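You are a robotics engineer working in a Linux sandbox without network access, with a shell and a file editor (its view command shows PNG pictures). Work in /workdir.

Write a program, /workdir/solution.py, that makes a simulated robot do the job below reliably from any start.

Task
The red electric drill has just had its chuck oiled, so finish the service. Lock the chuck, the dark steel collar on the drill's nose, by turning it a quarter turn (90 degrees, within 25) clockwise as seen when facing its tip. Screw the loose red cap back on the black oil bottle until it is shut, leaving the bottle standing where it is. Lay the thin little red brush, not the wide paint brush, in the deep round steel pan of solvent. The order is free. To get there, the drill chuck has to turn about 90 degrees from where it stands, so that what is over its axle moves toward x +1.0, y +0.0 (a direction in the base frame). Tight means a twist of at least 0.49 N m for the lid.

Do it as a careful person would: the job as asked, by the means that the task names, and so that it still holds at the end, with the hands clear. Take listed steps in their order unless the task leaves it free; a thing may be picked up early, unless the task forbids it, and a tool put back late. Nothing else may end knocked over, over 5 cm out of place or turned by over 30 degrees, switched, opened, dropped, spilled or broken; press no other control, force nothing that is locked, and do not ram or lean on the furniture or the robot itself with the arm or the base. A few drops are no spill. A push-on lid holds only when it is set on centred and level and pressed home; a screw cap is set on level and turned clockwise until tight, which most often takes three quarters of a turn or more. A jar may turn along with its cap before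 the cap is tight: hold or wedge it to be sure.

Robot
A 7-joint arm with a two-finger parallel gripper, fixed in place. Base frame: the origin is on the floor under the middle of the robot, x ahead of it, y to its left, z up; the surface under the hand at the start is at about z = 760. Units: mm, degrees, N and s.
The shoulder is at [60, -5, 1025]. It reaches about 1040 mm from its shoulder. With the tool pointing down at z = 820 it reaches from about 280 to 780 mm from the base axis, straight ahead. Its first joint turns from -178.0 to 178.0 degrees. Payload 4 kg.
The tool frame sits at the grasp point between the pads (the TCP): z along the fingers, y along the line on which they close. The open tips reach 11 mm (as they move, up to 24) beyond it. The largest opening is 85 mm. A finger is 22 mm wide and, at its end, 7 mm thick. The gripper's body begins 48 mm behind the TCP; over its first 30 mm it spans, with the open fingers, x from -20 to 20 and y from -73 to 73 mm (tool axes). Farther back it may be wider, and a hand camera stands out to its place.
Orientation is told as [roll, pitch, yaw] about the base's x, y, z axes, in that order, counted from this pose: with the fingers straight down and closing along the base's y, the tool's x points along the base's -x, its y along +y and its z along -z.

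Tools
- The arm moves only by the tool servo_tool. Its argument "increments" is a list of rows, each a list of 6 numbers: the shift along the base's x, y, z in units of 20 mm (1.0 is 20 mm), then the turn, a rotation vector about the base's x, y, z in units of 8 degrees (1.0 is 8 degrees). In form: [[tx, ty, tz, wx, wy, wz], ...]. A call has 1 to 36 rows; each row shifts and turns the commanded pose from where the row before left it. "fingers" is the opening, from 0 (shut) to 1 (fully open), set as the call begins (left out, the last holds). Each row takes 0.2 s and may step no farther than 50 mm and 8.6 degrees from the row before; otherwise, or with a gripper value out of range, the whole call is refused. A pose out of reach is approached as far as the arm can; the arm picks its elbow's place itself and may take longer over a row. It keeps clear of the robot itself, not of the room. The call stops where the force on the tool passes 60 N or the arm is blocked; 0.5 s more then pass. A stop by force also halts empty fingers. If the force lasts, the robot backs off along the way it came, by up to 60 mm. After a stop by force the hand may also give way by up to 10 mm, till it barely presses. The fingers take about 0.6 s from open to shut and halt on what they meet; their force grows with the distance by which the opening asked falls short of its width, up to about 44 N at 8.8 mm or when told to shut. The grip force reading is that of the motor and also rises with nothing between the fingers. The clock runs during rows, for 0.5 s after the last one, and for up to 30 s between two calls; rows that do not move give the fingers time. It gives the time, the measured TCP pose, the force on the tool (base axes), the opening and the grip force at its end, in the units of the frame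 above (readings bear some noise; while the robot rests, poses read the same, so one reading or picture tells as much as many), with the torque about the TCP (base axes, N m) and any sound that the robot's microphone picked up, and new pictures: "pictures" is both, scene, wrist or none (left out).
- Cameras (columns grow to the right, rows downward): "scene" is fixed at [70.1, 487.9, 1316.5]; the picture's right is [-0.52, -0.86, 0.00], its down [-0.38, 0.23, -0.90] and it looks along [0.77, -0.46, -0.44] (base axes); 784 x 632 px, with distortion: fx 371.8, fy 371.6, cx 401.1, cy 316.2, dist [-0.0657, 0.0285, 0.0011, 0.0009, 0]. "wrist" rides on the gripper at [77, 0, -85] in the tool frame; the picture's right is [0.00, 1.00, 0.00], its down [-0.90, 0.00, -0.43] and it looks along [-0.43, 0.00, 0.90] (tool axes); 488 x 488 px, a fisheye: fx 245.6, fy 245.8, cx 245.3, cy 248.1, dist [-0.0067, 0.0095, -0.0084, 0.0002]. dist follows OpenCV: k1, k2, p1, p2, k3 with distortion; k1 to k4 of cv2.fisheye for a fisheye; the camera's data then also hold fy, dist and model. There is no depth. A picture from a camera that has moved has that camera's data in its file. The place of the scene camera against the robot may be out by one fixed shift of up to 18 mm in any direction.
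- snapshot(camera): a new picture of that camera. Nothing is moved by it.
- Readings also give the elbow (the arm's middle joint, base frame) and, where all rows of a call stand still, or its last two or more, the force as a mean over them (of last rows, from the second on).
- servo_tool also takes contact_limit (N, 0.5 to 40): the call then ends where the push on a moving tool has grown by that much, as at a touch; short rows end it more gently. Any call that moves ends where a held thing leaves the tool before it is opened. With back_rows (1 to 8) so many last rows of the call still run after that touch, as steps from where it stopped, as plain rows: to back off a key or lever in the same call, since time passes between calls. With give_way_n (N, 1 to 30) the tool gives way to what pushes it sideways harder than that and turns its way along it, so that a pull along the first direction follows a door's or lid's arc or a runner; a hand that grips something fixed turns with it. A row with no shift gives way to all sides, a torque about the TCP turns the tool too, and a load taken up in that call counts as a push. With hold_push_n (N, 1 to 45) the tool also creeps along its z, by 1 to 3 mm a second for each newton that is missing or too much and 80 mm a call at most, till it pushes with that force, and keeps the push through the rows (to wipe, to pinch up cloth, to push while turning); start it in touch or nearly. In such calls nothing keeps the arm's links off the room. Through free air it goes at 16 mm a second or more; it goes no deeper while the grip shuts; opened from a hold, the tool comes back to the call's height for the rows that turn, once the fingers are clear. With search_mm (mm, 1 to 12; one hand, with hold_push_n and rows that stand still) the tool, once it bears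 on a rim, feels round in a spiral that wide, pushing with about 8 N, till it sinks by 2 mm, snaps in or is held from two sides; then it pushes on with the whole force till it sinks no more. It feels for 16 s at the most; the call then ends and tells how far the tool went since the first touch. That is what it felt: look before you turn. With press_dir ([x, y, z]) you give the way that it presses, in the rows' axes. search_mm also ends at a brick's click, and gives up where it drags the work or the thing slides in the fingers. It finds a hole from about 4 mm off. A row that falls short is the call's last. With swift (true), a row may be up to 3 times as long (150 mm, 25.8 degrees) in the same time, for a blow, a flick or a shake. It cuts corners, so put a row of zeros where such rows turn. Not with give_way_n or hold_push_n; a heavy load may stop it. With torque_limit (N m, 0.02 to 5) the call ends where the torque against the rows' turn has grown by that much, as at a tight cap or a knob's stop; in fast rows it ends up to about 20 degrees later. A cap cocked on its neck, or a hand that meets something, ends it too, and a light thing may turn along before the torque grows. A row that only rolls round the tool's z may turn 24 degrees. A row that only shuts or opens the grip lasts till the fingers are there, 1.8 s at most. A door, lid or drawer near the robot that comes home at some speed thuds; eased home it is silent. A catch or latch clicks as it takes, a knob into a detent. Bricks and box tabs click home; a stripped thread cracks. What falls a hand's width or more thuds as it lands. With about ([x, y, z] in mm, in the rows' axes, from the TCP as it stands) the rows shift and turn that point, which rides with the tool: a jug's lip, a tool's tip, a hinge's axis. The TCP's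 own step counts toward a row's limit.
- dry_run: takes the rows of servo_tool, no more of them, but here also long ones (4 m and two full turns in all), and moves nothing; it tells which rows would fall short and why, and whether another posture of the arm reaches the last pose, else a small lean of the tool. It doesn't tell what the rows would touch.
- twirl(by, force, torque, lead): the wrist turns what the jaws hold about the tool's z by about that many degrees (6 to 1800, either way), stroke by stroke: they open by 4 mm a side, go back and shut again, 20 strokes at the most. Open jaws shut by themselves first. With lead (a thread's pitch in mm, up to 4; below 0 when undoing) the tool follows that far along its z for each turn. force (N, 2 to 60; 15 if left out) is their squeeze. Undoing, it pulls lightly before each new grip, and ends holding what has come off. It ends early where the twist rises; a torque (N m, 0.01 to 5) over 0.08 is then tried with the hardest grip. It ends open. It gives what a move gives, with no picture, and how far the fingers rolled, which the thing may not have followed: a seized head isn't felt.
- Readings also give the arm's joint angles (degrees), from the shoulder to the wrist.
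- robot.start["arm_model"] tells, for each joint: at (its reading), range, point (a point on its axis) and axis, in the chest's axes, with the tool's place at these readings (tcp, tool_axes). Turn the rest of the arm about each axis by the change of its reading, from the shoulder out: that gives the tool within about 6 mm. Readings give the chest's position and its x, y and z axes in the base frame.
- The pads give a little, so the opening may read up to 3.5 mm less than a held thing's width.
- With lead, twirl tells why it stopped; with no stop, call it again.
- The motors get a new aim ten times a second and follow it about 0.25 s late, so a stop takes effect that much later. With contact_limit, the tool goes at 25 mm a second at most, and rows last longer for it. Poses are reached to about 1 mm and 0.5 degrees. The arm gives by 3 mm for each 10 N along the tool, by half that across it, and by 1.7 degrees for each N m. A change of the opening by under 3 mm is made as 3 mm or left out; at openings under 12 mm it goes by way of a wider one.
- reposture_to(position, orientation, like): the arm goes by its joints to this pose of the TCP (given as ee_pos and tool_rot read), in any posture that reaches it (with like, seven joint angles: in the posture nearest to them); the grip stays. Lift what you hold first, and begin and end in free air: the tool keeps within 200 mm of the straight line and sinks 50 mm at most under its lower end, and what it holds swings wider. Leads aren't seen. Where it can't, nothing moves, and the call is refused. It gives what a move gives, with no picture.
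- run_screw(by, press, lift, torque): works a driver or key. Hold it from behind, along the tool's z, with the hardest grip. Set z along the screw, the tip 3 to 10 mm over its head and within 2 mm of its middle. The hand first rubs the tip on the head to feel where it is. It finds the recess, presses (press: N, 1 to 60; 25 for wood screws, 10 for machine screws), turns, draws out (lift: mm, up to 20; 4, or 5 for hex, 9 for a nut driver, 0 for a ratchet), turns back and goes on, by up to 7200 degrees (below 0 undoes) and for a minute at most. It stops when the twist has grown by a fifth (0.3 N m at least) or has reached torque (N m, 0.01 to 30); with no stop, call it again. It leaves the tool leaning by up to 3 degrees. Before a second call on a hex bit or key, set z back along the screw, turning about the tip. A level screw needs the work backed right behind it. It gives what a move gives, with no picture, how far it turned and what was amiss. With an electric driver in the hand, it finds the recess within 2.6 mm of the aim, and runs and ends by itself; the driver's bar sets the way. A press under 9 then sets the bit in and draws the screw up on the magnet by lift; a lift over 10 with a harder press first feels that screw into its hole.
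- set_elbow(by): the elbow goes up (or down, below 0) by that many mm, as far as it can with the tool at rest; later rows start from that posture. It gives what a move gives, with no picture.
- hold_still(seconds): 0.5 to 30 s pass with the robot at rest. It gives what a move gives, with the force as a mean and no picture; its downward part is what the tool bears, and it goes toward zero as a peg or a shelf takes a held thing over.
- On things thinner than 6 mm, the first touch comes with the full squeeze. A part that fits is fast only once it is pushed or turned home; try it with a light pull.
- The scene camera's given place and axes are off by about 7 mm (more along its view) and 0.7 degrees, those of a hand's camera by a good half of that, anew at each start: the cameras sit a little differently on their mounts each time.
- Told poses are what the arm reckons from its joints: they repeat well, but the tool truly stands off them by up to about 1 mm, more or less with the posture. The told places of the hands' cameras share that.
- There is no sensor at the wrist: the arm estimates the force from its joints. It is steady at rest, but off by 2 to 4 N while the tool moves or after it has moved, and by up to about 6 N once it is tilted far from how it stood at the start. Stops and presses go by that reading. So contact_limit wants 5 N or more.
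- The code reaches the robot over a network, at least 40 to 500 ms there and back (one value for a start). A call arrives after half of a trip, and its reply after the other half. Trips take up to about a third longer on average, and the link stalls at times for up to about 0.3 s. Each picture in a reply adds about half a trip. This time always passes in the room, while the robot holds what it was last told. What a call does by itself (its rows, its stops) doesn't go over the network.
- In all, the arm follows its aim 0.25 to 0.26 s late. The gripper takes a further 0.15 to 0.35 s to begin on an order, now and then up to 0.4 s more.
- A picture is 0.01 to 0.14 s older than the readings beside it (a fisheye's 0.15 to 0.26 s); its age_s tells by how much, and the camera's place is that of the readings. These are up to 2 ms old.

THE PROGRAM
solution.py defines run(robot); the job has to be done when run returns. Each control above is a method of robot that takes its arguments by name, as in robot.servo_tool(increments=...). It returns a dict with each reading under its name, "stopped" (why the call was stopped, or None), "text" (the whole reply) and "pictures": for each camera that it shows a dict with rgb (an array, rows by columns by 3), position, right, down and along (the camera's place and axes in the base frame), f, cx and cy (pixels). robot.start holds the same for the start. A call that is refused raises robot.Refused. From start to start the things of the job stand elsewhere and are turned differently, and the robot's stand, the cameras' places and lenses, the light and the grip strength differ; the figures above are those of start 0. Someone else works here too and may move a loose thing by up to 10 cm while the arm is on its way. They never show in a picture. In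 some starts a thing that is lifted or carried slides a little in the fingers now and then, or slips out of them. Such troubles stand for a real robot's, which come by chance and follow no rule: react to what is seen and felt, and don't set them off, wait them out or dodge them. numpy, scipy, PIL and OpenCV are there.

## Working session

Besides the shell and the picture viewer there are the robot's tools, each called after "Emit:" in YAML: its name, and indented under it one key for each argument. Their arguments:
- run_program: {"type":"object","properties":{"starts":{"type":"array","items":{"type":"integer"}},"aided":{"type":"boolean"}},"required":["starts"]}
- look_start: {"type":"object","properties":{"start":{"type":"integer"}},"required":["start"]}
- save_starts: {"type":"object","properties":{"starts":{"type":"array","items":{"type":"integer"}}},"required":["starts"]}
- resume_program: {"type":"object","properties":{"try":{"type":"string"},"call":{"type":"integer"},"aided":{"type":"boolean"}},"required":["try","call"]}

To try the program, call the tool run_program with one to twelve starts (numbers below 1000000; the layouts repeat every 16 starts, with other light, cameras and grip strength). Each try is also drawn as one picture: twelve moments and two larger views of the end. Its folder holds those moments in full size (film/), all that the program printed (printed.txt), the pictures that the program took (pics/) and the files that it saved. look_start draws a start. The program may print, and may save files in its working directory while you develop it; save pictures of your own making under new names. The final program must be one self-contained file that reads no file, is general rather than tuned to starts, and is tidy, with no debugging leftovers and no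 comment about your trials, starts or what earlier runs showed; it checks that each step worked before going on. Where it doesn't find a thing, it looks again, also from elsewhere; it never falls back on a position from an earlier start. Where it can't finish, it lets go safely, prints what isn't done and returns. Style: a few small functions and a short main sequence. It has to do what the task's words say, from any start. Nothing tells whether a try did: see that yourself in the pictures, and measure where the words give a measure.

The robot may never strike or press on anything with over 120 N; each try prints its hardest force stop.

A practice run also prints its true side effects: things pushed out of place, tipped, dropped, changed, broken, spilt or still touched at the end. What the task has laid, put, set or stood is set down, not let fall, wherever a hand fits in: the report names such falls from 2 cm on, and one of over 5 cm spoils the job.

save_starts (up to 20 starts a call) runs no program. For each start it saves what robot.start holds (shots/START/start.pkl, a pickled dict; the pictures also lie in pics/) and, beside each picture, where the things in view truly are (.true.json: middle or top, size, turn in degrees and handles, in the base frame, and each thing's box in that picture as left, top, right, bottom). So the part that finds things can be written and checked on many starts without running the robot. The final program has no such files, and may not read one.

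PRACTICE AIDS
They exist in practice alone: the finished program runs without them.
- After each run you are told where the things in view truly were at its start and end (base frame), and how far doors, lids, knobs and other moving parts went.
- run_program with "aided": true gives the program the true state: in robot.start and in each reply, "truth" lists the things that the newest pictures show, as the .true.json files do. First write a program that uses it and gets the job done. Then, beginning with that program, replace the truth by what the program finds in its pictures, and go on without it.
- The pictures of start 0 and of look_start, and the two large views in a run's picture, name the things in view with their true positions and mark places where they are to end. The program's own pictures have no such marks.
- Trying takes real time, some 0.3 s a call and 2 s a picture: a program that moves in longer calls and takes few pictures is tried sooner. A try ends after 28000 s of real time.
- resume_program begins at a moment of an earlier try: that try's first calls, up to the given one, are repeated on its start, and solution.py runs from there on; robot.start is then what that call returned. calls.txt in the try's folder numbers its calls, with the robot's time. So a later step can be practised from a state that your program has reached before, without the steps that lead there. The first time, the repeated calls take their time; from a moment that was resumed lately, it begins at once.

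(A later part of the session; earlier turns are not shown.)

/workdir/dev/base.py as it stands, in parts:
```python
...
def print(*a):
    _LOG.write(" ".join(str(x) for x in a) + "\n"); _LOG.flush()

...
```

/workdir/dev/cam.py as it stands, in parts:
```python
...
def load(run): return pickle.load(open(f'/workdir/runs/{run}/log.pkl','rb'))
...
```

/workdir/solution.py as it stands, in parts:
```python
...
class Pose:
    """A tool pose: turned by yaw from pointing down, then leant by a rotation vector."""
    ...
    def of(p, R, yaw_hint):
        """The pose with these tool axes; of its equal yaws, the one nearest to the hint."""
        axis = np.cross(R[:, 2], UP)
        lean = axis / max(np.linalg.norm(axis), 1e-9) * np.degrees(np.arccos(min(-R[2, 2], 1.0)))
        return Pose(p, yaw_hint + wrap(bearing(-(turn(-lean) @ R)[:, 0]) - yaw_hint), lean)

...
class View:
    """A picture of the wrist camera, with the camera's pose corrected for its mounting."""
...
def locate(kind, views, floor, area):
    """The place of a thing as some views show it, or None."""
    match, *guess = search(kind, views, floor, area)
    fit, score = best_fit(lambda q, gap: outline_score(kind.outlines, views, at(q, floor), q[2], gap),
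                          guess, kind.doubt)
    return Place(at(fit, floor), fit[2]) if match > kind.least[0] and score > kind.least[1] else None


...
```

View /tmp/ends017.png

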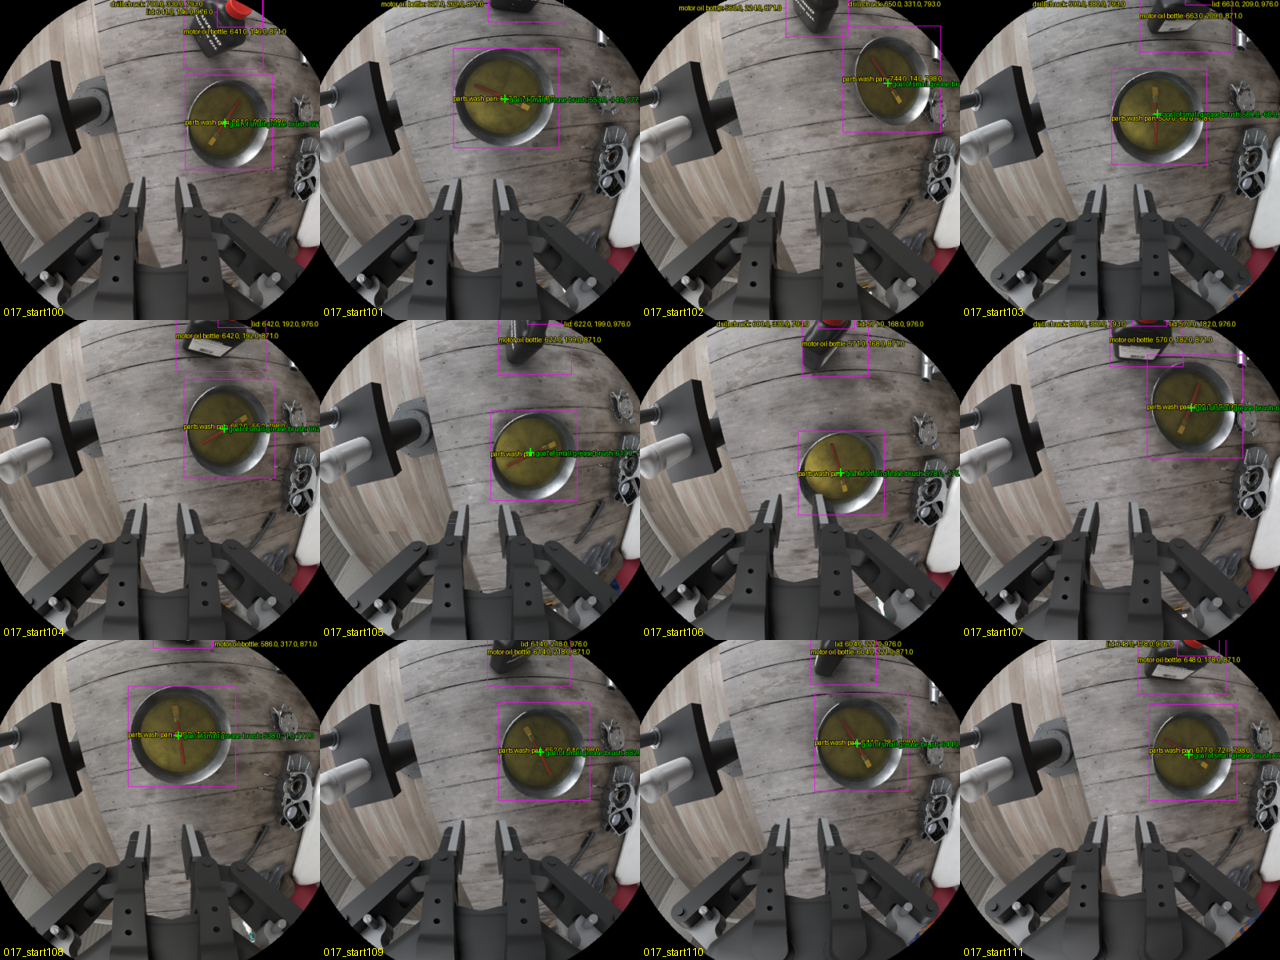

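View /tmp/m110.png

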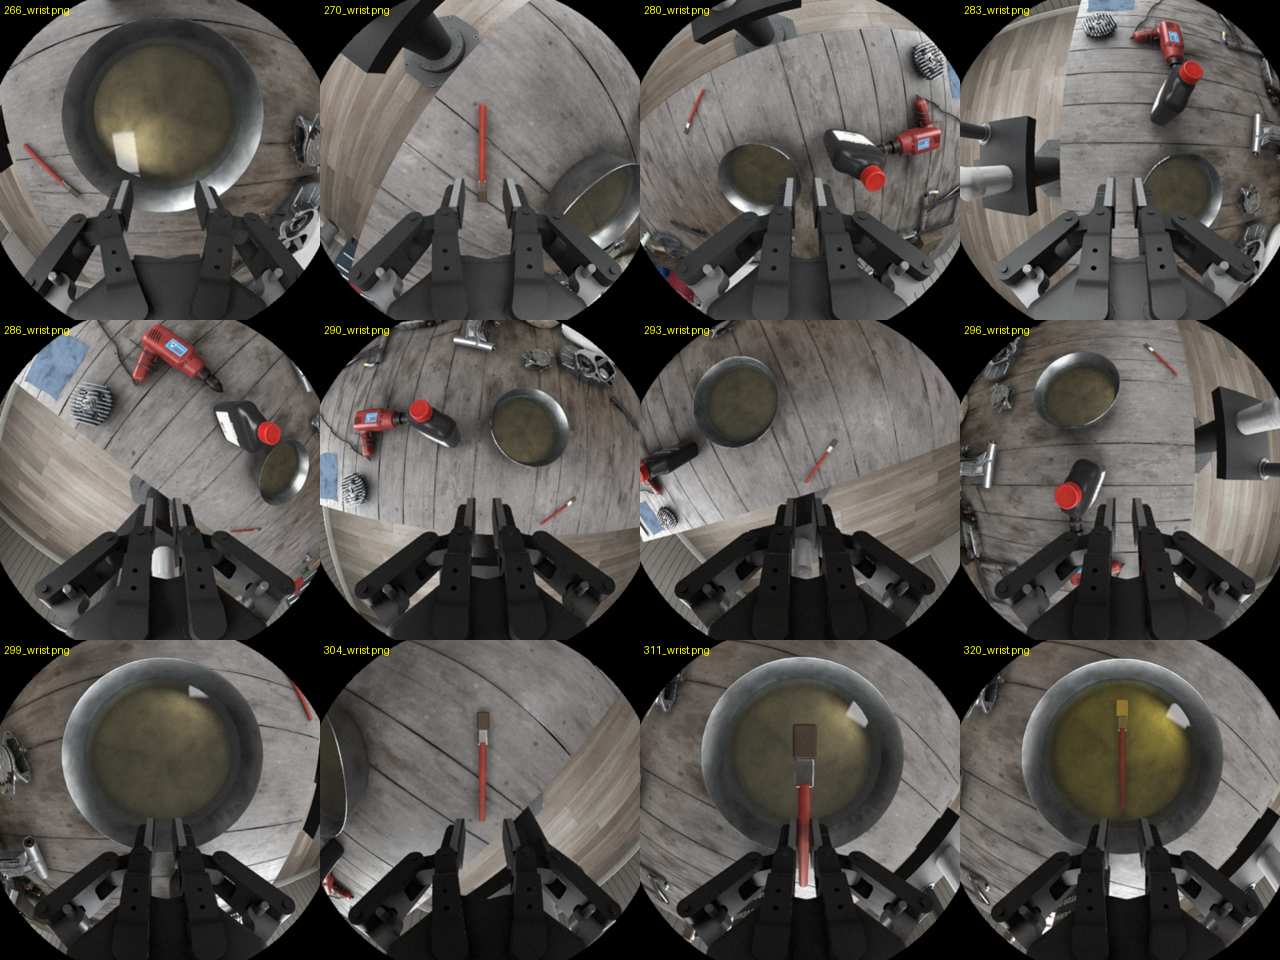

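```bash
cd /workdir; cat > dev/thread.py <<'EOF'
"""Thread angle in unaided runs from the tool yaws of the saved pictures and the reported end yaws."""
import sys,glob,json,numpy as np
def angle(run,b0,b1,lid):
    J=[json.load(open(f)) for f in sorted(glob.glob(f'/workdir/runs/{run}/pics/*_wrist.json'))]
    yaw=lambda j:np.degrees(np.arctan2(j['right'][1],j['right'][0]))
    # the picture taken with the cap gripped on the bench is the lowest one before the bottle is worked on
    ks=[k for k,j in enumerate(J) if j['position'][2]<880]
    k=ks[0]
    seat=-90+yaw(J[k+1])-yaw(J[k])
    dabs=0
    for j in J[k+2:]:
        if abs((yaw(j)-yaw(J[k+1])+180)%360-180)<3: dabs+=1
        else: break
    return round(((seat-b0)-(lid-b1))%360), dabs-1
if __name__=='__main__':
    for line in sys.stdin:
        run,b0,b1,lid=line.split()
        print(run,*angle(run,float(b0),float(b1),float(lid)))
EOF
python3 dev/thread.py <<'EOF'
017_start100 -73 -71 -14
017_start101 -10 -12 44
017_start102 -71 -70 -18
017_start103 -174 -175 27
017_start104 160 162 -29
017_start105 -99 -100 -30
017_start106 -133 -133 44
017_start107 168 167 -30
017_start108 150 152 -24
017_start109 30 30 -28
017_start110 67 68 -20
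017_start111 169 171 -26
EOF
python3 - <<'EOF'
import sys; sys.path.insert(0,'/workdir')
import solution as S, json, numpy as np
from PIL import Image
def view(n):
    j=json.load(open(f'/workdir/runs/017_start110/pics/{n}_wrist.json'))
    j['rgb']=np.array(Image.open(f'/workdir/runs/017_start110/pics/{n}_wrist.png').convert('RGB'))
    A=np.array([j['right'],j['down'],j['along']]).T
    At=np.array([[0,1,0],[-0.9,0,-0.43],[-0.43,0,0.9]]).T
    R=A@np.linalg.inv(At); R=S.Rotation.from_matrix(R).as_matrix()
    p=np.array(j['position'])-R@[77,0,-85]
    return S.View(j,S.Pose.of(p,R,0),32,np.zeros(6))
for n in (270,304):
    print(n,S.locate(S.BRUSH,[view(n)],760,((250,-350),(600,50))))
EOF
```

```text
017_start100 261 2
017_start101 259 8
017_start102 255 2
017_start103 255 2
017_start104 259 6
017_start105 258 2
017_start106 258 2
017_start107 253 2
017_start108 257 2
017_start109 258 2
017_start110 256 2
017_start111 257 3
270 Place(p=array([400.82780286, -99.22931478, 760.        ]), yaw=np.float64(130.47199866003098))
304 Place(p=array([ 377.65594294, -173.13944998,  760.        ]), yaw=np.float64(127.21027989014215))
```

```bash
cd /workdir; cat dev/debug.py | head -80; grep -n "hold_push\|torque" runs/016_start29/log.txt | cut -c1-260 | head -50
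```

```text
import pickle, time, traceback
_S = dict(t=0.0, f=None, meta=[], truth={})
def LOG(*a):
    _S["f"].write("%6.1f %s\n" % (_S["t"], " ".join(str(x) for x in a))); _S["f"].flush()
class _Spy:
    def __init__(self, robot): self._r = robot; self.start = robot.start; self.Refused = robot.Refused; self.n = 0; self.last = None
    def __getattr__(self, name):
        def call(**k):
            self.n += 1
            r = getattr(self._r, name)(**k)
            for t in r.get("truth", []) or []: _S["truth"][t["name"]] = t
            if name == "snapshot":
                pic = r["pictures"][k["camera"]]
                _S["meta"].append(dict(n=self.n, pic={a: b for a, b in pic.items() if a != "rgb"}, jpg=cv2.imencode(".png", pic["rgb"])[1], reply=self.last, truth=dict(_S["truth"])))
                T = {t["name"]: t for t in r.get("truth", []) or []}
                LOG("  [%d] pic %d" % (self.n, len(_S["meta"]) - 1), *["%s%s/%s" % (n.split()[-1], [int(c) for c in T[n]["centre"]], T[n].get("yaw", T[n].get("now"))) for n in ("motor oil bottle", "lid", "drill chuck", "small grease brush", "parts wash pan") if n in T])
                return r
            self.last = {a: b for a, b in r.items() if a not in ("pictures", "truth")}
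            _S["t"] = r["time_s"]
            o = {a: (round(b, 2) if isinstance(b, float) else b) for a, b in k.items() if a != "increments"}
            extra = r["text"].split("sound")[1][:60].replace("\n", " ") if "sound" in r["text"] else ""
            LOG("  [%d]" % self.n, len(k.get("increments", [])), o or "", "p", r["ee_pos"], r["tool_rot"], "F", r["contact_force"], "Tz", r["torque"][2], "w", r["width"], "g", r["gripper_force"], "j7", r["joint angles"][6], (r["stopped"] or "")[:70], extra)
            return r
        return call
_run = run
def run(robot):
    _S["f"] = open("log.txt", "w")
    try:
        _run(_Spy(robot))
    except Exception:
        LOG(traceback.format_exc()); raise
    finally:
        pickle.dump(_S["meta"], open("meta.pkl", "wb"))
105: 139.0   [87] 4 {'hold_push_n': 26.0} p [613.1, 218.8, 992.8] [0.0, -0.5, -8.2] F [-4.2, -0.3, 24.2] Tz -0.01 w 39.6 g 26.7 j7 144.6  
106: 140.9   [88] 4 {'hold_push_n': 26.0, 'torque_limit': 0.8} p [613.2, 218.9, 992.3] [0.4, -0.4, -56.2] F [-4.5, -1.4, 26.3] Tz 0.12 w 39.6 g 27.5 j7 100.3  
107: 142.7   [89] 6 {'hold_push_n': 2} p [613.5, 219.0, 992.4] [0.4, -0.3, -56.3] F [-0.9, 0.4, 3.3] Tz 0.09 w 39.6 g 27.0 j7 100.3  
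111: 145.4   [92] 4 {'hold_push_n': 26.0} p [613.3, 218.9, 992.3] [0.6, -0.2, -56.2] F [-5.0, -1.3, 25.7] Tz 0.12 w 39.6 g 26.4 j7 100.4  
112: 147.2   [93] 4 {'hold_push_n': 26.0, 'torque_limit': 0.8} p [613.0, 218.6, 992.0] [0.8, 0.4, -104.0] F [-5.5, -2.3, 25.6] Tz -0.15 w 39.6 g 26.8 j7 56.5  
113: 149.1   [94] 6 {'hold_push_n': 2} p [613.2, 218.7, 992.0] [0.6, 0.2, -104.0] F [-0.9, -0.4, 1.2] Tz -0.15 w 39.6 g 27.0 j7 56.4  
117: 151.8   [97] 4 {'hold_push_n': 26.0} p [613.1, 218.8, 992.0] [0.6, 0.4, -104.1] F [-4.8, -1.9, 23.9] Tz -0.17 w 39.6 g 27.0 j7 56.3  
118: 153.7   [98] 4 {'hold_push_n': 26.0, 'torque_limit': 0.8} p [613.7, 218.8, 991.3] [0.3, 0.7, -152.2] F [-5.7, -1.8, 25.0] Tz 0.14 w 39.6 g 27.2 j7 12.0  
119: 155.5   [99] 6 {'hold_push_n': 2} p [613.5, 218.3, 991.3] [0.4, 0.5, -152.3] F [1.0, -0.1, 1.6] Tz -0.09 w 39.6 g 27.1 j7 11.8  
123: 158.2   [102] 4 {'hold_push_n': 26.0} p [613.2, 219.0, 991.1] [0.5, 0.7, -152.1] F [-4.8, -1.5, 24.5] Tz -0.09 w 39.6 g 26.6 j7 11.9  
124: 160.1   [103] 4 {'hold_push_n': 26.0, 'torque_limit': 0.8} p [613.2, 218.9, 990.4] [-0.1, 0.7, 160.0] F [-3.6, -0.9, 26.0] Tz 0.0 w 39.2 g 26.9 j7 -32.2  
125: 161.9   [104] 6 {'hold_push_n': 2} p [613.4, 218.9, 990.5] [-0.2, 0.5, 159.8] F [0.0, 0.5, 0.5] Tz -0.02 w 39.2 g 27.5 j7 -32.3  
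129: 164.6   [107] 4 {'hold_push_n': 26.0} p [613.2, 218.8, 990.4] [-0.9, 0.6, 159.9] F [-4.3, 0.5, 24.4] Tz 0.0 w 39.6 g 27.0 j7 -31.9  
130: 166.5   [108] 4 {'hold_push_n': 26.0, 'torque_limit': 0.8} p [613.1, 218.8, 989.8] [-0.8, 0.2, 112.1] F [-6.6, -1.0, 26.8] Tz 0.04 w 39.6 g 27.0 j7 -76.3  
131: 168.3   [109] 6 {'hold_push_n': 2} p [613.2, 218.7, 989.9] [-0.4, 0.3, 112.0] F [-1.2, -0.5, 2.1] Tz 0.01 w 39.2 g 26.6 j7 -76.5  
135: 170.9   [112] 4 {'hold_push_n': 26.0} p [613.1, 218.9, 989.9] [-0.5, 0.3, 112.1] F [-4.8, -1.5, 24.7] Tz 0.04 w 39.2 g 26.3 j7 -76.4  
136: 172.8   [113] 4 {'hold_push_n': 26.0, 'torque_limit': 0.8} p [615.3, 218.2, 986.2] [-0.6, -0.7, 64.5] F [1.6, 0.0, 22.0] Tz 0.4 w 39.6 g 26.6 j7 -119.9  
137: 174.6   [114] 6 {'hold_push_n': 2} p [614.9, 218.2, 986.3] [-0.6, -0.4, 63.8] F [4.5, 0.7, 1.5] Tz 0.14 w 39.6 g 27.3 j7 -120.7  
145: 180.0   [120] 4 {'hold_push_n': 26.0} p [614.7, 216.6, 986.0] [-0.8, -0.4, 89.6] F [-2.3, -2.8, 24.1] Tz 0.18 w 39.6 g 27.0 j7 -96.9  
146: 181.9   [121] 4 {'hold_push_n': 26.0, 'torque_limit': 0.8} p [614.3, 219.8, 982.3] [-0.2, -0.9, 42.8] F [0.3, 0.8, 22.9] Tz 0.38 w 39.2 g 26.7 j7 -140.2  
147: 183.7   [122] 6 {'hold_push_n': 2} p [614.0, 219.7, 982.4] [-0.3, -0.7, 41.8] F [2.3, 1.1, 1.8] Tz 0.02 w 39.2 g 26.9 j7 -141.3  
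183: 227.7   [153] 4 {'hold_push_n': 26.0} p [613.9, 216.8, 990.6] [-0.6, -0.3, 135.8] F [-2.8, -0.2, 24.2] Tz -0.15 w 39.2 g 26.6 j7 -56.1  
184: 229.6   [154] 4 {'hold_push_n': 26.0, 'torque_limit': 0.8} p [616.3, 215.3, 987.7] [-0.9, -0.4, 88.6] F [-1.2, -1.9, 22.2] Tz 0.03 w 39.2 g 26.6 j7 -99.3  
185: 231.4   [155] 6 {'hold_push_n': 2} p [616.1, 215.5, 987.7] [-0.8, -0.3, 88.0] F [2.8, -1.8, 2.0] Tz -0.24 w 39.2 g 26.0 j7 -99.9  
193: 237.2   [161] 4 {'hold_push_n': 26.0} p [614.7, 217.4, 987.5] [-0.7, -0.3, 132.1] F [-2.8, 1.0, 24.9] Tz -0.05 w 38.9 g 26.2 j7 -59.8  
194: 239.0   [162] 4 {'hold_push_n': 26.0, 'torque_limit': 0.8} p [615.2, 216.4, 985.3] [-0.8, -0.5, 84.8] F [-0.6, -0.1, 25.1] Tz 0.34 w 39.2 g 27.6 j7 -103.2  
195: 240.9   [163] 6 {'hold_push_n': 2} p [614.5, 216.6, 985.4] [-0.7, -0.2, 84.0] F [2.0, 0.5, 1.8] Tz -0.01 w 39.2 g 26.6 j7 -104.1  
203: 246.9   [169] 4 {'hold_push_n': 26.0} p [615.0, 214.7, 985.6] [-0.9, -0.2, 125.8] F [-4.0, -3.1, 23.9] Tz 0.01 w 39.2 g 26.8 j7 -65.7  
204: 248.9   [170] 4 {'hold_push_n': 26.0, 'torque_limit': 0.8} p [616.0, 216.7, 983.5] [-0.8, -0.7, 78.7] F [0.3, -2.2, 24.3] Tz 0.41 w 39.2 g 26.2 j7 -109.1  
205: 250.7   [171] 6 {'hold_push_n': 2} p [615.5, 216.5, 983.4] [-0.5, -0.5, 78.1] F [2.4, -1.1, 1.3] Tz 0.08 w 39.2 g 26.0 j7 -109.7  
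239: 293.8   [199] 7 {'torque_limit': 0.6} p [649.4, 385.0, 804.5] [-0.3, 0.0, -90.0] F [-2.7, -3.1, 0.8] Tz 0.12 w 35.6 g 26.8 j7 54.6  
249: 306.1   [208] 7 {'torque_limit': 0.6} p [649.6, 385.2, 804.1] [0.0, -0.1, -90.0] F [-2.2, -0.9, 0.0] Tz 0.37 w 35.3 g 26.5 j7 54.3  
259: 317.6   [217] 7 {'torque_limit': 0.6} p [648.4, 385.5, 803.5] [0.1, 0.4, -90.2] F [-4.5, -0.4, 0.7] Tz 0.38 w 34.9 g 26.9 j7 53.9  
```

```bash
cd /workdir; sed -n 95,175p runs/017_start107/calls.txt | tr '\n' ';' | cut -c1-2500; ls dev
```

```text
95 175.1 s servo_tool;96 176.2 s servo_tool;97 176.6 s snapshot;98 178.8 s servo_tool;99 180.9 s servo_tool;100 183.1 s servo_tool;101 184.2 s servo_tool;102 184.6 s snapshot;103 186.7 s servo_tool;104 188.9 s servo_tool;105 191.0 s servo_tool;106 192.1 s servo_tool;107 192.5 s snapshot;108 194.7 s servo_tool;109 196.9 s servo_tool;110 199.0 s servo_tool;111 200.1 s servo_tool;112 200.5 s snapshot;113 202.7 s servo_tool;114 204.9 s servo_tool;115 207.0 s servo_tool;116 208.2 s servo_tool;117 208.6 s snapshot;118 211.0 s servo_tool;119 212.2 s servo_tool;120 212.7 s snapshot;121 214.8 s servo_tool;122 216.9 s servo_tool;123 219.0 s servo_tool;124 220.2 s servo_tool;125 220.6 s snapshot;126 223.2 s servo_tool;127 224.3 s servo_tool;128 224.7 s snapshot;129 226.9 s servo_tool;130 229.1 s servo_tool;131 231.2 s servo_tool;132 232.3 s servo_tool;133 232.8 s snapshot;134 235.3 s servo_tool;135 236.5 s servo_tool;136 236.9 s snapshot;137 238.9 s servo_tool;138 240.3 s servo_tool;139 242.2 s servo_tool;140 243.3 s servo_tool;141 243.8 s snapshot;142 247.8 s servo_tool;143 248.9 s servo_tool;144 249.3 s snapshot;145 253.3 s servo_tool;146 254.5 s servo_tool;147 254.9 s snapshot;148 258.9 s servo_tool;149 260.0 s servo_tool;150 260.4 s snapshot;151 263.4 s servo_tool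;152 269.9 s servo_tool;153 273.9 s servo_tool;154 276.1 s servo_tool;155 277.2 s servo_tool;156 277.6 s snapshot;157 279.8 s servo_tool;158 282.0 s servo_tool;159 284.1 s servo_tool;160 285.2 s servo_tool;161 285.6 s snapshot;162 288.2 s servo_tool;163 289.3 s servo_tool;164 289.7 s snapshot;165 291.8 s servo_tool;166 293.9 s servo_tool;167 296.1 s servo_tool;168 297.2 s servo_tool;169 297.6 s snapshot;170 300.2 s servo_tool;171 301.4 s servo_tool;172 301.8 s snapshot;173 303.7 s servo_tool;174 305.1 s servo_tool;175 308.0 s servo_tool;
arm.py
base.py
bench.py
bench_bottle.py
build.sh
cal.pkl
cam.py
camera.py
collect.py
data.py
debug.py
e1.py
e2.py
e3.py
e4.py
e5.py
ends.py
final_v1.py
find.py
fit.py
head.py
lg
mont.py
rep.py
slides.py
tasks.py
thread.py
x1.py
x2.py
x3.py
```

```bash
cd /workdir; ls runs | head -40 | tr '\n' ' '; wc -l dev/e?.py dev/x?.py; cat dev/e4.py dev/e5.py dev/x1.py dev/x2.py | cut -c1-200 | head -170
```

```text
002_start1 003_start1 004_start1 005_start1 006_start1 007_start1 007_start17 007_start33 007_start49 007_start65 007_start81 008_start2 009_start7 010_start0 010_start1 010_start10 010_start11 010_start12 010_start13 010_start14 010_start15 010_start3 010_start5 010_start6 010_start9 011_start1 011_start14 012_start4 012_start8 013_start4 013_start8 014_start0 014_start12 014_start14 014_start2 014_start3 014_start5 014_start6 014_start9 015_start16   36 dev/e1.py
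  19 dev/e2.py
   6 dev/e3.py
  25 dev/e4.py
  41 dev/e5.py
  23 dev/x1.py
  25 dev/x2.py
   1 dev/x3.py
 176 total
import os
def run(robot):
    a = Arm(robot)
    rng = np.random.default_rng(int.from_bytes(os.urandom(4), "big"))
    N = int(rng.choice([18, 25, 32])); sp = int(rng.choice([4, 12, 23]))
    a.take(robot.reposture_to(position=[480, 280, 1100], orientation=[0, 0, -90], like=[30, 20, 0, 70, 0, 90, 60]), "rep")
    r = a.still(1, pictures="wrist")
    T = {t["name"]: t for t in r["truth"]}
    c, b = T["lid"]["centre"], T["motor oil bottle"]["centre"]
    print("# N", N, "sp", sp, "bottle yaw", T["motor oil bottle"]["yaw"])
    a.go([c[0], c[1], 1000], down(-10), fingers=0.8)
    a.go([c[0], c[1], 820], down(-10))
    a.go([c[0], c[1], 785], down(-10), step=10)
    a.go([c[0], c[1], 785], down(-10))
    a.still(1, fingers=0)
    a.go([c[0], c[1], 1030], down(-10))
    y0 = np.degrees(np.arctan2(b[1], b[0] - 60)) - 12
    a.go([b[0], b[1], 1030], down(y0))
    a.go([b[0], b[1], 1012], down(y0), step=10)
    a.go([b[0], b[1], 1012], down(y0), step=10)
    line("set", a.still(8, hold_push_n=10, pictures="wrist"))
    line("run", robot.servo_tool(increments=[[0, 0, 0, 0, 0, -1.5]] * 18, hold_push_n=10, pictures="wrist"))
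    for i in range(3):
        n = round(36 / sp)
        line("t", robot.servo_tool(increments=[[0] * 6] * 3 + [[0, 0, 0, 0, 0, -sp / 8]] * n, hold_push_n=N, pictures="wrist"))
def tilt(th): return Rot.from_euler("y", th, degrees=True).as_matrix() @ down(-90)
def ch(tag, r):
    T = {t["name"]: t for t in r.get("truth", [])}
    c = T.get("drill chuck")
    print("#", tag, r["ee_pos"], r["tool_rot"], "F", r["contact_force"], "T", r["torque"], "w", r["width"], c and (c["centre"], c["now"]), r["stopped"])
def run(robot):
    a = Arm(robot)
    a.take(robot.reposture_to(position=[480, 280, 1100], orientation=[0, 0, -90], like=[30, 20, 0, 70, 0, 90, 60]), "rep")
    r = a.still(1, pictures="wrist")
    T = {t["name"]: t for t in r["truth"]}
    c = np.array(T["drill chuck"]["centre"]) + [0, 2, 0]
    def at(th, back): return c - tilt(th)[:, 2] * back
    a.go([480, c[1], 1000], tilt(-35), fingers=0.62)
    for k in range(2):
        a.go(at(-35, 70), tilt(-35))
        a.go(at(-35, 10), tilt(-35), step=12)
        ch("at", a.go(at(-35, 10), tilt(-35), pictures="wrist"))
        ch("shut", a.still(1, fingers=0, pictures="wrist"))
        for j in range(3):
            r = a.take(robot.servo_tool(increments=[[0, 0, 0, 0, 5 / 8, 0]] * 3, about=list(c - a.p), pictures="wrist")); ch("turn", r)
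        ch("open", a.still(1, fingers=0.62, pictures="wrist"))
        a.go(at(10, 45), tilt(10))
    a.go([480, c[1], 1000], tilt(-20))
    b = T["small grease brush"]; p = T["parts wash pan"]["centre"]; x, y, _ = b["centre"]
    yaw = -((-b["yaw"]) % 180)
    a.go([x, y, 900], down(yaw), fingers=0.4)
    a.go([x, y, 800], down(yaw))
    ch("touch", a.go([x, y, 770], down(yaw), step=3, contact_limit=6))
    z = a.p[2]
    a.go([x, y, z + 3], down(yaw))
    ch("shut", a.still(1, fingers=0, pictures="wrist"))
    r = a.go([x, y, 900], down(yaw), pictures="wrist"); show(r, "brush"); ch("lift", r)
    a.go([x, y, 1050], down(yaw))
    a.go([p[0], p[1], 1050], down(-90))
    a.go([p[0], p[1], 900], down(-90), pictures="wrist")
    a.go([p[0], p[1], 810], down(-90))
    r = a.go([p[0], p[1], 770], down(-90), step=3, contact_limit=6, pictures="both"); ch("in", r); show(r, "brush", "pan")
    a.go(a.p + [0, 0, 1], down(-90))
    a.still(1, fingers=0.35)
    r = a.go([p[0], p[1], 900], down(-90), pictures="wrist"); show(r, "brush", "pan")
    a.save()

def run(robot):
    _S["f"] = open("log.txt", "w"); robot = _Spy(robot)
    bench = Bench(robot); arm = bench.arm
    arm.read(robot.reposture_to(position=[520, 120, 1100], orientation=[0, 0, -15], like=[15, 25, 0, 65, 0, 90, 150]))
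    bench.where(BOTTLE); neck = find_neck(bench); take_cap(bench)
    seated = Pose(at(neck, bench.floor + CAP_SEAT + CAP_HOLD), middle_yaw(neck) + 150)
    bench.travel(seated.backed(45)); arm.move(seated.backed(26)); arm.settle(seated.backed(26), within=0.3)
    bench.lower(seated, beyond=4)
    def st(tag):
        T = {t["name"]: t for t in arm.reply.get("truth", [])}
        b, l = T.get("motor oil bottle"), T.get("lid")
        LOG("#", tag, "yaw %.1f z %.1f Fz %.0f Tz %.2f" % (arm.pose.yaw, arm.pose.p[2], arm.reply["contact_force"][2], arm.reply["torque"][2]), b and l and (b["yaw"], (l["yaw"] - b["yaw"]) % 360))
    arm.rest(5, hold_push_n=10, pictures="wrist"); st("seat")
    arm.servo([[0, 0, 0, 0, 0, -8]] * 28, hold_push_n=10); st("run")
    arm.rest(5, hold_push_n=26); st("push")
    for i in range(50):
        arm.servo([[0, 0, 0, 0, 0, -1]], hold_push_n=26); st("step")
    for lim in (0.45, 0.55, 0.55, 0.65):
        arm.grip(55); arm.move(seated.turned(UP * -150, seated.p)); arm.settle(seated.turned(UP * -150, seated.p).moved(-UP)); arm.grip(0); st("regrip")
        arm.rest(6, hold_push_n=26); st("push")
        s = arm.servo([[0, 0, 0, 0, 0, -0.3]] * 24, hold_push_n=26, torque_limit=lim); st("slow %s %s" % (lim, (s or "")[:20]))
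    pickle.dump(_S["meta"], open("meta.pkl", "wb"))

def run(robot):
    _S["f"] = open("log.txt", "w"); robot = _Spy(robot)
    bench = Bench(robot); arm = bench.arm
    arm.read(robot.reposture_to(position=[520, 120, 1100], orientation=[0, 0, -15], like=[15, 25, 0, 65, 0, 90, 150]))
    def st(tag):
        T = _S["truth"]
        b, l = T.get("motor oil bottle"), T.get("lid")
        LOG("#", tag, "yaw %.1f z %.1f Fz %.0f Tz %.2f" % (arm.pose.yaw, arm.pose.p[2], arm.reply["contact_force"][2], arm.reply["torque"][2]), b and l and (b["centre"], b["yaw"], (l["yaw"] - b["yaw"]
    try:
        shut_bottle(bench); st("shut")
        for push in (26, 34, 42):
            for speed in (4, 10):
                top, capped = find_bottle(bench); grip_cap(bench, top, 0)
                for lim in (0.4, 0.5, 0.6, 0.7):
                    arm.rest(5, hold_push_n=push); st("push")
                    s = arm.servo([[0, 0, 0, 0, 0, -speed]] * (40 // speed), hold_push_n=push, torque_limit=lim); st("end")
                    arm.rest(6, hold_push_n=2); t = bottle_turn(bench); st("push %s speed %s lim %s %s" % (push, speed, lim, (s or "")[:18]))
                    arm.move(arm.pose.turned(UP * -t, arm.pose.p))
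                    if arm.pose.p[2] < top[2] + 17:
                        bench.let_go(); top, capped = find_bottle(bench); grip_cap(bench, top, 0)
                bench.let_go()
    except Exception:
        LOG(traceback.format_exc())
    pickle.dump(_S["meta"], open("meta.pkl", "wb"))
```

```bash
cd /workdir; for r in 011_start1 012_start4 012_start8 013_start4 013_start8; do echo == $r; grep " # " runs/$r/log.txt | grep -v "# push yaw\|# end" | cut -c8-120 | awk 'NR<70' | sed 's/step yaw//' | cut -c1-110 | tail -n +1 | awk -v r=$r '{print}' | head -62; done | cut -c1-110 | head -190
```

```text
== 011_start1
== 012_start4
# seat yaw -15.6 z 993.8 Fz 10 Tz -0.01 (-73.0, 334.0)
# run yaw -239.1 z 991.6 Fz 9 Tz -0.04 (-80.0, 118.0)
#  -239.9 z 990.9 Fz 25 Tz 0.08 (-80.0, 117.0)
#  -240.9 z 990.8 Fz 23 Tz -0.03 (-80.0, 116.0)
#  -241.9 z 990.8 Fz 27 Tz -0.04 (-80.0, 116.0)
#  -243.2 z 990.7 Fz 28 Tz -0.09 (-80.0, 114.0)
#  -244.0 z 990.7 Fz 26 Tz -0.02 (-80.0, 114.0)
#  -245.0 z 990.7 Fz 26 Tz -0.09 (-80.0, 113.0)
#  -246.0 z 990.7 Fz 26 Tz -0.11 (-80.0, 112.0)
#  -247.1 z 990.7 Fz 25 Tz -0.03 (-80.0, 111.0)
#  -247.9 z 990.7 Fz 25 Tz -0.04 (-80.0, 110.0)
#  -249.3 z 990.6 Fz 27 Tz -0.07 (-80.0, 109.0)
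#  -250.0 z 990.6 Fz 25 Tz -0.12 (-80.0, 108.0)
#  -250.8 z 990.6 Fz 24 Tz -0.01 (-80.0, 107.0)
#  -252.0 z 990.5 Fz 28 Tz 0.06 (-80.0, 106.0)
#  -253.1 z 990.5 Fz 26 Tz 0.08 (-80.0, 105.0)
#  -254.0 z 990.5 Fz 25 Tz -0.02 (-80.0, 104.0)
#  -254.9 z 990.5 Fz 26 Tz 0.04 (-80.0, 104.0)
#  -255.9 z 990.4 Fz 24 Tz -0.01 (-80.0, 103.0)
#  -257.2 z 990.4 Fz 27 Tz -0.04 (-80.0, 101.0)
#  -258.0 z 990.4 Fz 27 Tz 0.02 (-80.0, 101.0)
#  -258.8 z 990.4 Fz 27 Tz 0.08 (-80.0, 100.0)
#  -259.8 z 990.4 Fz 25 Tz 0.10 (-80.0, 99.0)
#  -260.9 z 990.4 Fz 26 Tz -0.01 (-80.0, 98.0)
#  -261.9 z 990.4 Fz 27 Tz 0.02 (-80.0, 97.0)
#  -263.0 z 990.4 Fz 27 Tz -0.01 (-80.0, 96.0)
#  -263.7 z 990.4 Fz 26 Tz 0.00 (-80.0, 95.0)
#  -265.0 z 990.4 Fz 24 Tz 0.04 (-80.0, 94.0)
#  -265.8 z 990.4 Fz 26 Tz 0.02 (-80.0, 93.0)
#  -267.0 z 990.4 Fz 25 Tz 0.04 (-80.0, 92.0)
#  -267.6 z 990.3 Fz 25 Tz -0.04 (-80.0, 91.0)
#  -268.8 z 990.3 Fz 28 Tz 0.15 (-80.0, 90.0)
#  -269.8 z 990.3 Fz 26 Tz 0.00 (-80.0, 89.0)
#  -270.7 z 990.3 Fz 26 Tz 0.09 (-80.0, 88.0)
#  -271.7 z 990.3 Fz 26 Tz 0.18 (-80.0, 87.0)
#  -272.7 z 990.2 Fz 26 Tz 0.19 (-80.0, 87.0)
#  -273.5 z 990.2 Fz 26 Tz 0.27 (-80.0, 86.0)
#  -274.4 z 990.1 Fz 25 Tz 0.29 (-80.0, 85.0)
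#  -275.3 z 990.1 Fz 26 Tz 0.30 (-80.0, 85.0)
#  -276.4 z 990.0 Fz 26 Tz 0.43 (-80.0, 84.0)
#  -277.8 z 989.9 Fz 27 Tz 0.21 (-81.0, 84.0)
#  -279.0 z 989.9 Fz 26 Tz 0.13 (-82.0, 83.0)
#  -279.4 z 989.8 Fz 26 Tz 0.32 (-83.0, 84.0)
#  -280.8 z 989.8 Fz 27 Tz 0.31 (-83.0, 83.0)
#  -282.0 z 989.8 Fz 25 Tz 0.03 (-84.0, 83.0)
#  -282.8 z 989.5 Fz 24 Tz 0.17 (-85.0, 83.0)
#  -283.6 z 989.5 Fz 26 Tz 0.17 (-86.0, 83.0)
#  -284.7 z 989.4 Fz 27 Tz 0.22 (-87.0, 84.0)
#  -285.6 z 989.3 Fz 27 Tz 0.32 (-87.0, 83.0)
#  -286.6 z 989.5 Fz 25 Tz 0.25 (-88.0, 83.0)
#  -287.4 z 989.4 Fz 27 Tz 0.31 (-88.0, 82.0)
#  -288.6 z 989.4 Fz 27 Tz 0.29 (-89.0, 82.0)
# regrip yaw -165.3 z 989.3 Fz 2 Tz 0.03 (-89.0, 82.0)
# slow 0.45  yaw -172.4 z 989.1 Fz 26 Tz 0.05 (-96.0, 82.0)
# regrip yaw -165.6 z 989.0 Fz 2 Tz -0.08 (-96.0, 82.0)
# slow 0.55  yaw -172.1 z 988.6 Fz 24 Tz 0.06 (-101.0, 82.0)
# regrip yaw -165.4 z 988.7 Fz 1 Tz -0.15 (-101.0, 82.0)
# slow 0.55  yaw -172.4 z 988.3 Fz 26 Tz 0.04 (-108.0, 83.0)
# regrip yaw -165.4 z 989.2 Fz 0 Tz -0.18 (-108.0, 83.0)
# slow 0.65  yaw -172.1 z 988.9 Fz 26 Tz 0.05 (-114.0, 82.0)
== 012_start8
# seat yaw -11.5 z 1008.0 Fz 9 Tz 0.14 (160.0, 82.0)
# run yaw -235.4 z 1013.9 Fz 12 Tz 0.01 (147.0, 231.0)
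#  -236.0 z 1011.7 Fz 23 Tz 0.20 (147.0, 233.0)
#  -237.1 z 1011.7 Fz 25 Tz 0.08 (147.0, 232.0)
#  -238.3 z 1011.5 Fz 27 Tz 0.03 (147.0, 231.0)
#  -239.1 z 1011.3 Fz 25 Tz 0.12 (147.0, 231.0)
#  -240.2 z 1011.4 Fz 25 Tz 0.07 (147.0, 230.0)
#  -241.1 z 1011.0 Fz 25 Tz 0.14 (147.0, 229.0)
#  -242.3 z 1010.9 Fz 24 Tz 0.05 (147.0, 228.0)
#  -243.0 z 1010.9 Fz 24 Tz 0.06 (147.0, 228.0)
#  -243.9 z 1011.0 Fz 25 Tz 0.05 (146.0, 228.0)
#  -245.1 z 1010.8 Fz 25 Tz 0.13 (146.0, 227.0)
#  -246.2 z 1010.8 Fz 27 Tz 0.18 (146.0, 225.0)
#  -246.9 z 1010.6 Fz 26 Tz 0.21 (146.0, 225.0)
#  -248.2 z 1010.2 Fz 25 Tz 0.16 (146.0, 223.0)
#  -248.9 z 1010.1 Fz 26 Tz 0.15 (146.0, 223.0)
#  -250.3 z 1010.3 Fz 24 Tz 0.17 (146.0, 221.0)
#  -251.0 z 1010.2 Fz 27 Tz 0.07 (146.0, 221.0)
#  -252.1 z 1010.3 Fz 26 Tz 0.23 (146.0, 219.0)
#  -252.9 z 1010.3 Fz 25 Tz 0.21 (146.0, 219.0)
#  -254.1 z 1010.3 Fz 25 Tz 0.07 (146.0, 217.0)
#  -254.9 z 1010.3 Fz 27 Tz 0.04 (146.0, 217.0)
#  -256.3 z 1010.3 Fz 26 Tz 0.06 (146.0, 215.0)
#  -257.0 z 1010.2 Fz 26 Tz 0.10 (146.0, 215.0)
#  -258.4 z 1010.0 Fz 27 Tz 0.14 (146.0, 214.0)
#  -259.0 z 1010.0 Fz 26 Tz 0.11 (146.0, 213.0)
#  -260.2 z 1010.0 Fz 25 Tz 0.13 (146.0, 212.0)
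#  -261.1 z 1009.8 Fz 26 Tz 0.23 (146.0, 211.0)
#  -262.2 z 1009.8 Fz 26 Tz 0.12 (145.0, 211.0)
#  -263.1 z 1009.9 Fz 27 Tz 0.15 (145.0, 210.0)
#  -264.3 z 1009.8 Fz 26 Tz 0.09 (145.0, 209.0)
#  -265.0 z 1009.8 Fz 26 Tz 0.19 (145.0, 208.0)
#  -266.3 z 1009.9 Fz 26 Tz 0.15 (145.0, 207.0)
#  -266.9 z 1009.9 Fz 26 Tz 0.19 (145.0, 206.0)
#  -268.2 z 1010.1 Fz 27 Tz 0.26 (145.0, 205.0)
#  -268.8 z 1010.1 Fz 26 Tz 0.21 (145.0, 204.0)
#  -270.0 z 1010.0 Fz 26 Tz 0.19 (145.0, 203.0)
#  -271.1 z 1010.1 Fz 26 Tz 0.15 (145.0, 202.0)
#  -272.3 z 1010.1 Fz 27 Tz 0.16 (145.0, 201.0)
#  -272.9 z 1010.1 Fz 26 Tz 0.20 (145.0, 200.0)
#  -274.1 z 1010.1 Fz 25 Tz 0.14 (145.0, 199.0)
#  -275.2 z 1010.0 Fz 25 Tz 0.18 (145.0, 198.0)
#  -275.9 z 1010.0 Fz 25 Tz 0.16 (145.0, 197.0)
#  -277.1 z 1010.3 Fz 25 Tz 0.09 (145.0, 196.0)
#  -278.2 z 1010.4 Fz 27 Tz 0.22 (145.0, 195.0)
#  -278.9 z 1010.2 Fz 26 Tz 0.17 (145.0, 194.0)
#  -280.1 z 1010.4 Fz 25 Tz 0.19 (145.0, 193.0)
#  -281.1 z 1010.4 Fz 26 Tz 0.06 (145.0, 192.0)
#  -282.1 z 1010.4 Fz 26 Tz 0.06 (145.0, 191.0)
#  -283.1 z 1010.2 Fz 27 Tz 0.23 (145.0, 190.0)
#  -284.0 z 1010.2 Fz 27 Tz 0.22 (145.0, 189.0)
#  -285.1 z 1010.3 Fz 25 Tz 0.18 (145.0, 188.0)
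# regrip yaw -161.7 z 987.7 Fz 1 Tz 0.11 None
# slow 0.45  yaw -168.3 z 983.1 Fz 26 Tz 0.19 None
# regrip yaw -161.7 z 988.2 Fz -1 Tz 0.11 None
# slow 0.55  yaw -168.2 z 983.1 Fz 27 Tz 0.48 None
# regrip yaw -161.4 z 988.0 Fz -1 Tz 0.08 None
# slow 0.55  yaw -167.6 z 983.2 Fz 26 Tz 0.49 None
# regrip yaw -161.3 z 987.8 Fz 1 Tz 0.02 None
# slow 0.65  yaw -167.8 z 982.9 Fz 24 Tz 0.38 None
== 013_start4
# shut yaw -30.5 z 1034.9 Fz -1 Tz -0.07 ([639.0, 149.0, 871.0], -70.0, 62.0)
# push 26 speed 4 lim 0.4 stopped in row 10: yaw -204.8 z 988.4 Fz 2 Tz 0.00 ([642.0, 149.0, 871.0], -107.0, 6
# push 26 speed 4 lim 0.5 stopped in row 6:  yaw -193.1 z 987.7 Fz 3 Tz -0.01 ([648.0, 150.0, 872.0], -94.0, 6
# push 26 speed 4 lim 0.6  yaw -213.0 z 984.5 Fz 2 Tz 0.08 ([651.0, 149.0, 872.0], -110.0, 63.0)
# push 26 speed 4 lim 0.7  yaw -218.9 z 980.6 Fz 1 Tz 0.10 ([653.0, 150.0, 872.0], -108.0, 63.0)
# push 26 speed 10 lim 0.4  yaw -205.4 z 988.1 Fz 2 Tz -0.01 ([652.0, 151.0, 872.0], -111.0, 62.0)
# push 26 speed 10 lim 0.5  yaw -205.2 z 986.5 Fz 4 Tz -0.06 ([650.0, 151.0, 871.0], -109.0, 61.0)
# push 26 speed 10 lim 0.6  yaw -209.3 z 984.8 Fz 3 Tz -0.02 ([651.0, 151.0, 871.0], -112.0, 60.0)
# push 26 speed 10 lim 0.7  yaw -211.2 z 983.2 Fz 3 Tz -0.11 ([650.0, 151.0, 872.0], -112.0, 59.0)
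# push 34 speed 4 lim 0.4 stopped in row 7:  yaw -188.6 z 986.4 Fz 3 Tz 0.06 ([654.0, 155.0, 872.0], -93.0, 59
# push 34 speed 4 lim 0.5  yaw -210.5 z 982.0 Fz 2 Tz 0.00 ([660.0, 154.0, 872.0], -113.0, 59.0)
# push 34 speed 4 lim 0.6  yaw -204.9 z 985.1 Fz 2 Tz -0.07 ([659.0, 158.0, 872.0], -108.0, 59.0)
# push 34 speed 4 lim 0.7  yaw -211.0 z 980.0 Fz 2 Tz -0.05 ([658.0, 157.0, 872.0], -111.0, 59.0)
# push 34 speed 10 lim 0.4 stopped in row 3:  yaw -186.1 z 986.2 Fz 3 Tz -0.08 ([661.0, 162.0, 871.0], -91.0, 
# push 34 speed 10 lim 0.5 stopped in row 4:  yaw -209.9 z 983.0 Fz 2 Tz 0.01 ([667.0, 161.0, 871.0], -112.0, 
# push 34 speed 10 lim 0.6  yaw -209.7 z 977.2 Fz 4 Tz 0.09 ([673.0, 161.0, 872.0], -104.0, 58.0)
# push 34 speed 10 lim 0.7  yaw -205.0 z 985.2 Fz 2 Tz -0.16 ([672.0, 163.0, 872.0], -106.0, 59.0)
# push 42 speed 4 lim 0.4  yaw -204.7 z 974.9 Fz 3 Tz 0.01 ([675.0, 165.0, 872.0], -101.0, 58.0)
# push 42 speed 4 lim 0.5 stopped in row 6:  yaw -183.9 z 980.7 Fz 3 Tz -0.07 ([673.0, 168.0, 872.0], -87.0, 5
# push 42 speed 4 lim 0.6  yaw -204.6 z 974.8 Fz 5 Tz -0.11 ([676.0, 168.0, 872.0], -102.0, 59.0)
# push 42 speed 4 lim 0.7  yaw -204.5 z 974.7 Fz 4 Tz -0.05 ([675.0, 170.0, 872.0], -101.0, 58.0)
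# push 42 speed 10 lim 0.4 stopped in row 3:  yaw -181.5 z 983.6 Fz 3 Tz 0.02 ([675.0, 173.0, 872.0], -84.0, 5
# push 42 speed 10 lim 0.5  yaw -211.5 z 975.5 Fz 4 Tz -0.10 ([680.0, 172.0, 872.0], -109.0, 59.0)
# push 42 speed 10 lim 0.6 stopped in row 4:  yaw -198.7 z 977.8 Fz 2 Tz -0.07 ([679.0, 176.0, 872.0], -96.0, 
# push 42 speed 10 lim 0.7  yaw -204.1 z 975.6 Fz 2 Tz 0.03 ([682.0, 175.0, 872.0], -100.0, 58.0)
== 013_start8
# shut yaw -26.6 z 1035.8 Fz 0 Tz 0.15 ([640.0, 196.0, 871.0], 160.0, 172.0)
# push 26 speed 4 lim 0.4 stopped in row 6:  yaw -182.0 z 988.6 Fz 3 Tz 0.09 ([644.0, 196.0, 871.0], 140.0, 17
# push 26 speed 4 lim 0.5  yaw -203.8 z 986.0 Fz 2 Tz 0.13 ([646.0, 196.0, 872.0], 121.0, 171.0)
# push 26 speed 4 lim 0.6  yaw -205.7 z 983.7 Fz 2 Tz 0.04 ([645.0, 196.0, 872.0], 120.0, 171.0)
# push 26 speed 4 lim 0.7  yaw -207.8 z 982.3 Fz 3 Tz 0.12 ([646.0, 196.0, 872.0], 119.0, 172.0)
# push 26 speed 10 lim 0.4  yaw -201.6 z 988.4 Fz 2 Tz 0.03 ([647.0, 199.0, 872.0], 121.0, 171.0)
# push 26 speed 10 lim 0.5  yaw -205.4 z 986.4 Fz 3 Tz 0.08 ([647.0, 198.0, 871.0], 120.0, 170.0)
# push 26 speed 10 lim 0.6  yaw -207.3 z 984.6 Fz 2 Tz 0.11 ([646.0, 199.0, 872.0], 120.0, 169.0)
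# push 26 speed 10 lim 0.7  yaw -209.3 z 982.0 Fz 2 Tz 0.09 ([647.0, 198.0, 872.0], 121.0, 169.0)
# push 34 speed 4 lim 0.4 stopped in row 3:  yaw -168.3 z 988.2 Fz 1 Tz 0.03 ([647.0, 204.0, 872.0], 152.0, 16
# push 34 speed 4 lim 0.5 stopped in row 4:  yaw -175.5 z 986.8 Fz 1 Tz 0.22 ([651.0, 208.0, 872.0], 146.0, 16
# push 34 speed 4 lim 0.6  yaw -201.6 z 984.9 Fz 2 Tz 0.17 ([655.0, 208.0, 872.0], 120.0, 169.0)
# push 34 speed 4 lim 0.7  yaw -203.4 z 980.6 Fz 3 Tz 0.03 ([656.0, 208.0, 872.0], 121.0, 169.0)
# push 34 speed 10 lim 0.4 stopped in row 3:  yaw -172.7 z 988.3 Fz 2 Tz 0.06 ([654.0, 213.0, 872.0], 149.0, 1
# push 34 speed 10 lim 0.5  yaw -202.8 z 984.3 Fz 2 Tz -0.05 ([657.0, 213.0, 872.0], 121.0, 169.0)
# push 34 speed 10 lim 0.6  yaw -206.7 z 977.8 Fz 3 Tz 0.12 ([657.0, 214.0, 872.0], 125.0, 168.0)
# push 34 speed 10 lim 0.7  yaw -200.1 z 985.5 Fz 2 Tz -0.06 ([658.0, 215.0, 872.0], 124.0, 167.0)
# push 42 speed 4 lim 0.4 stopped in row 4:  yaw -172.3 z 985.8 Fz 2 Tz 0.12 ([657.0, 221.0, 872.0], 150.0, 16
# push 42 speed 4 lim 0.5 stopped in row 7:  yaw -186.9 z 974.4 Fz 1 Tz 0.05 ([662.0, 225.0, 872.0], 142.0, 16
# push 42 speed 4 lim 0.6 stopped in row 10: yaw -192.8 z 973.2 Fz 2 Tz 0.13 ([667.0, 229.0, 872.0], 142.0, 16
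# push 42 speed 4 lim 0.7  yaw -199.0 z 972.6 Fz 4 Tz 0.00 ([670.0, 234.0, 872.0], 147.0, 168.0)
# push 42 speed 10 lim 0.4 stopped in row 3:  yaw -182.6 z 976.5 Fz 2 Tz 0.12 ([673.0, 233.0, 872.0], 147.0, 1
# push 42 speed 10 lim 0.5 stopped in row 4:  yaw -195.4 z 973.5 Fz 1 Tz 0.03 ([678.0, 237.0, 872.0], 139.0, 1
# push 42 speed 10 lim 0.6  yaw -198.8 z 974.1 Fz 3 Tz -0.04 ([682.0, 239.0, 872.0], 139.0, 167.0)
# push 42 speed 10 lim 0.7  yaw -199.0 z 973.3 Fz 4 Tz -0.07 ([682.0, 240.0, 872.0], 144.0, 167.0)
```

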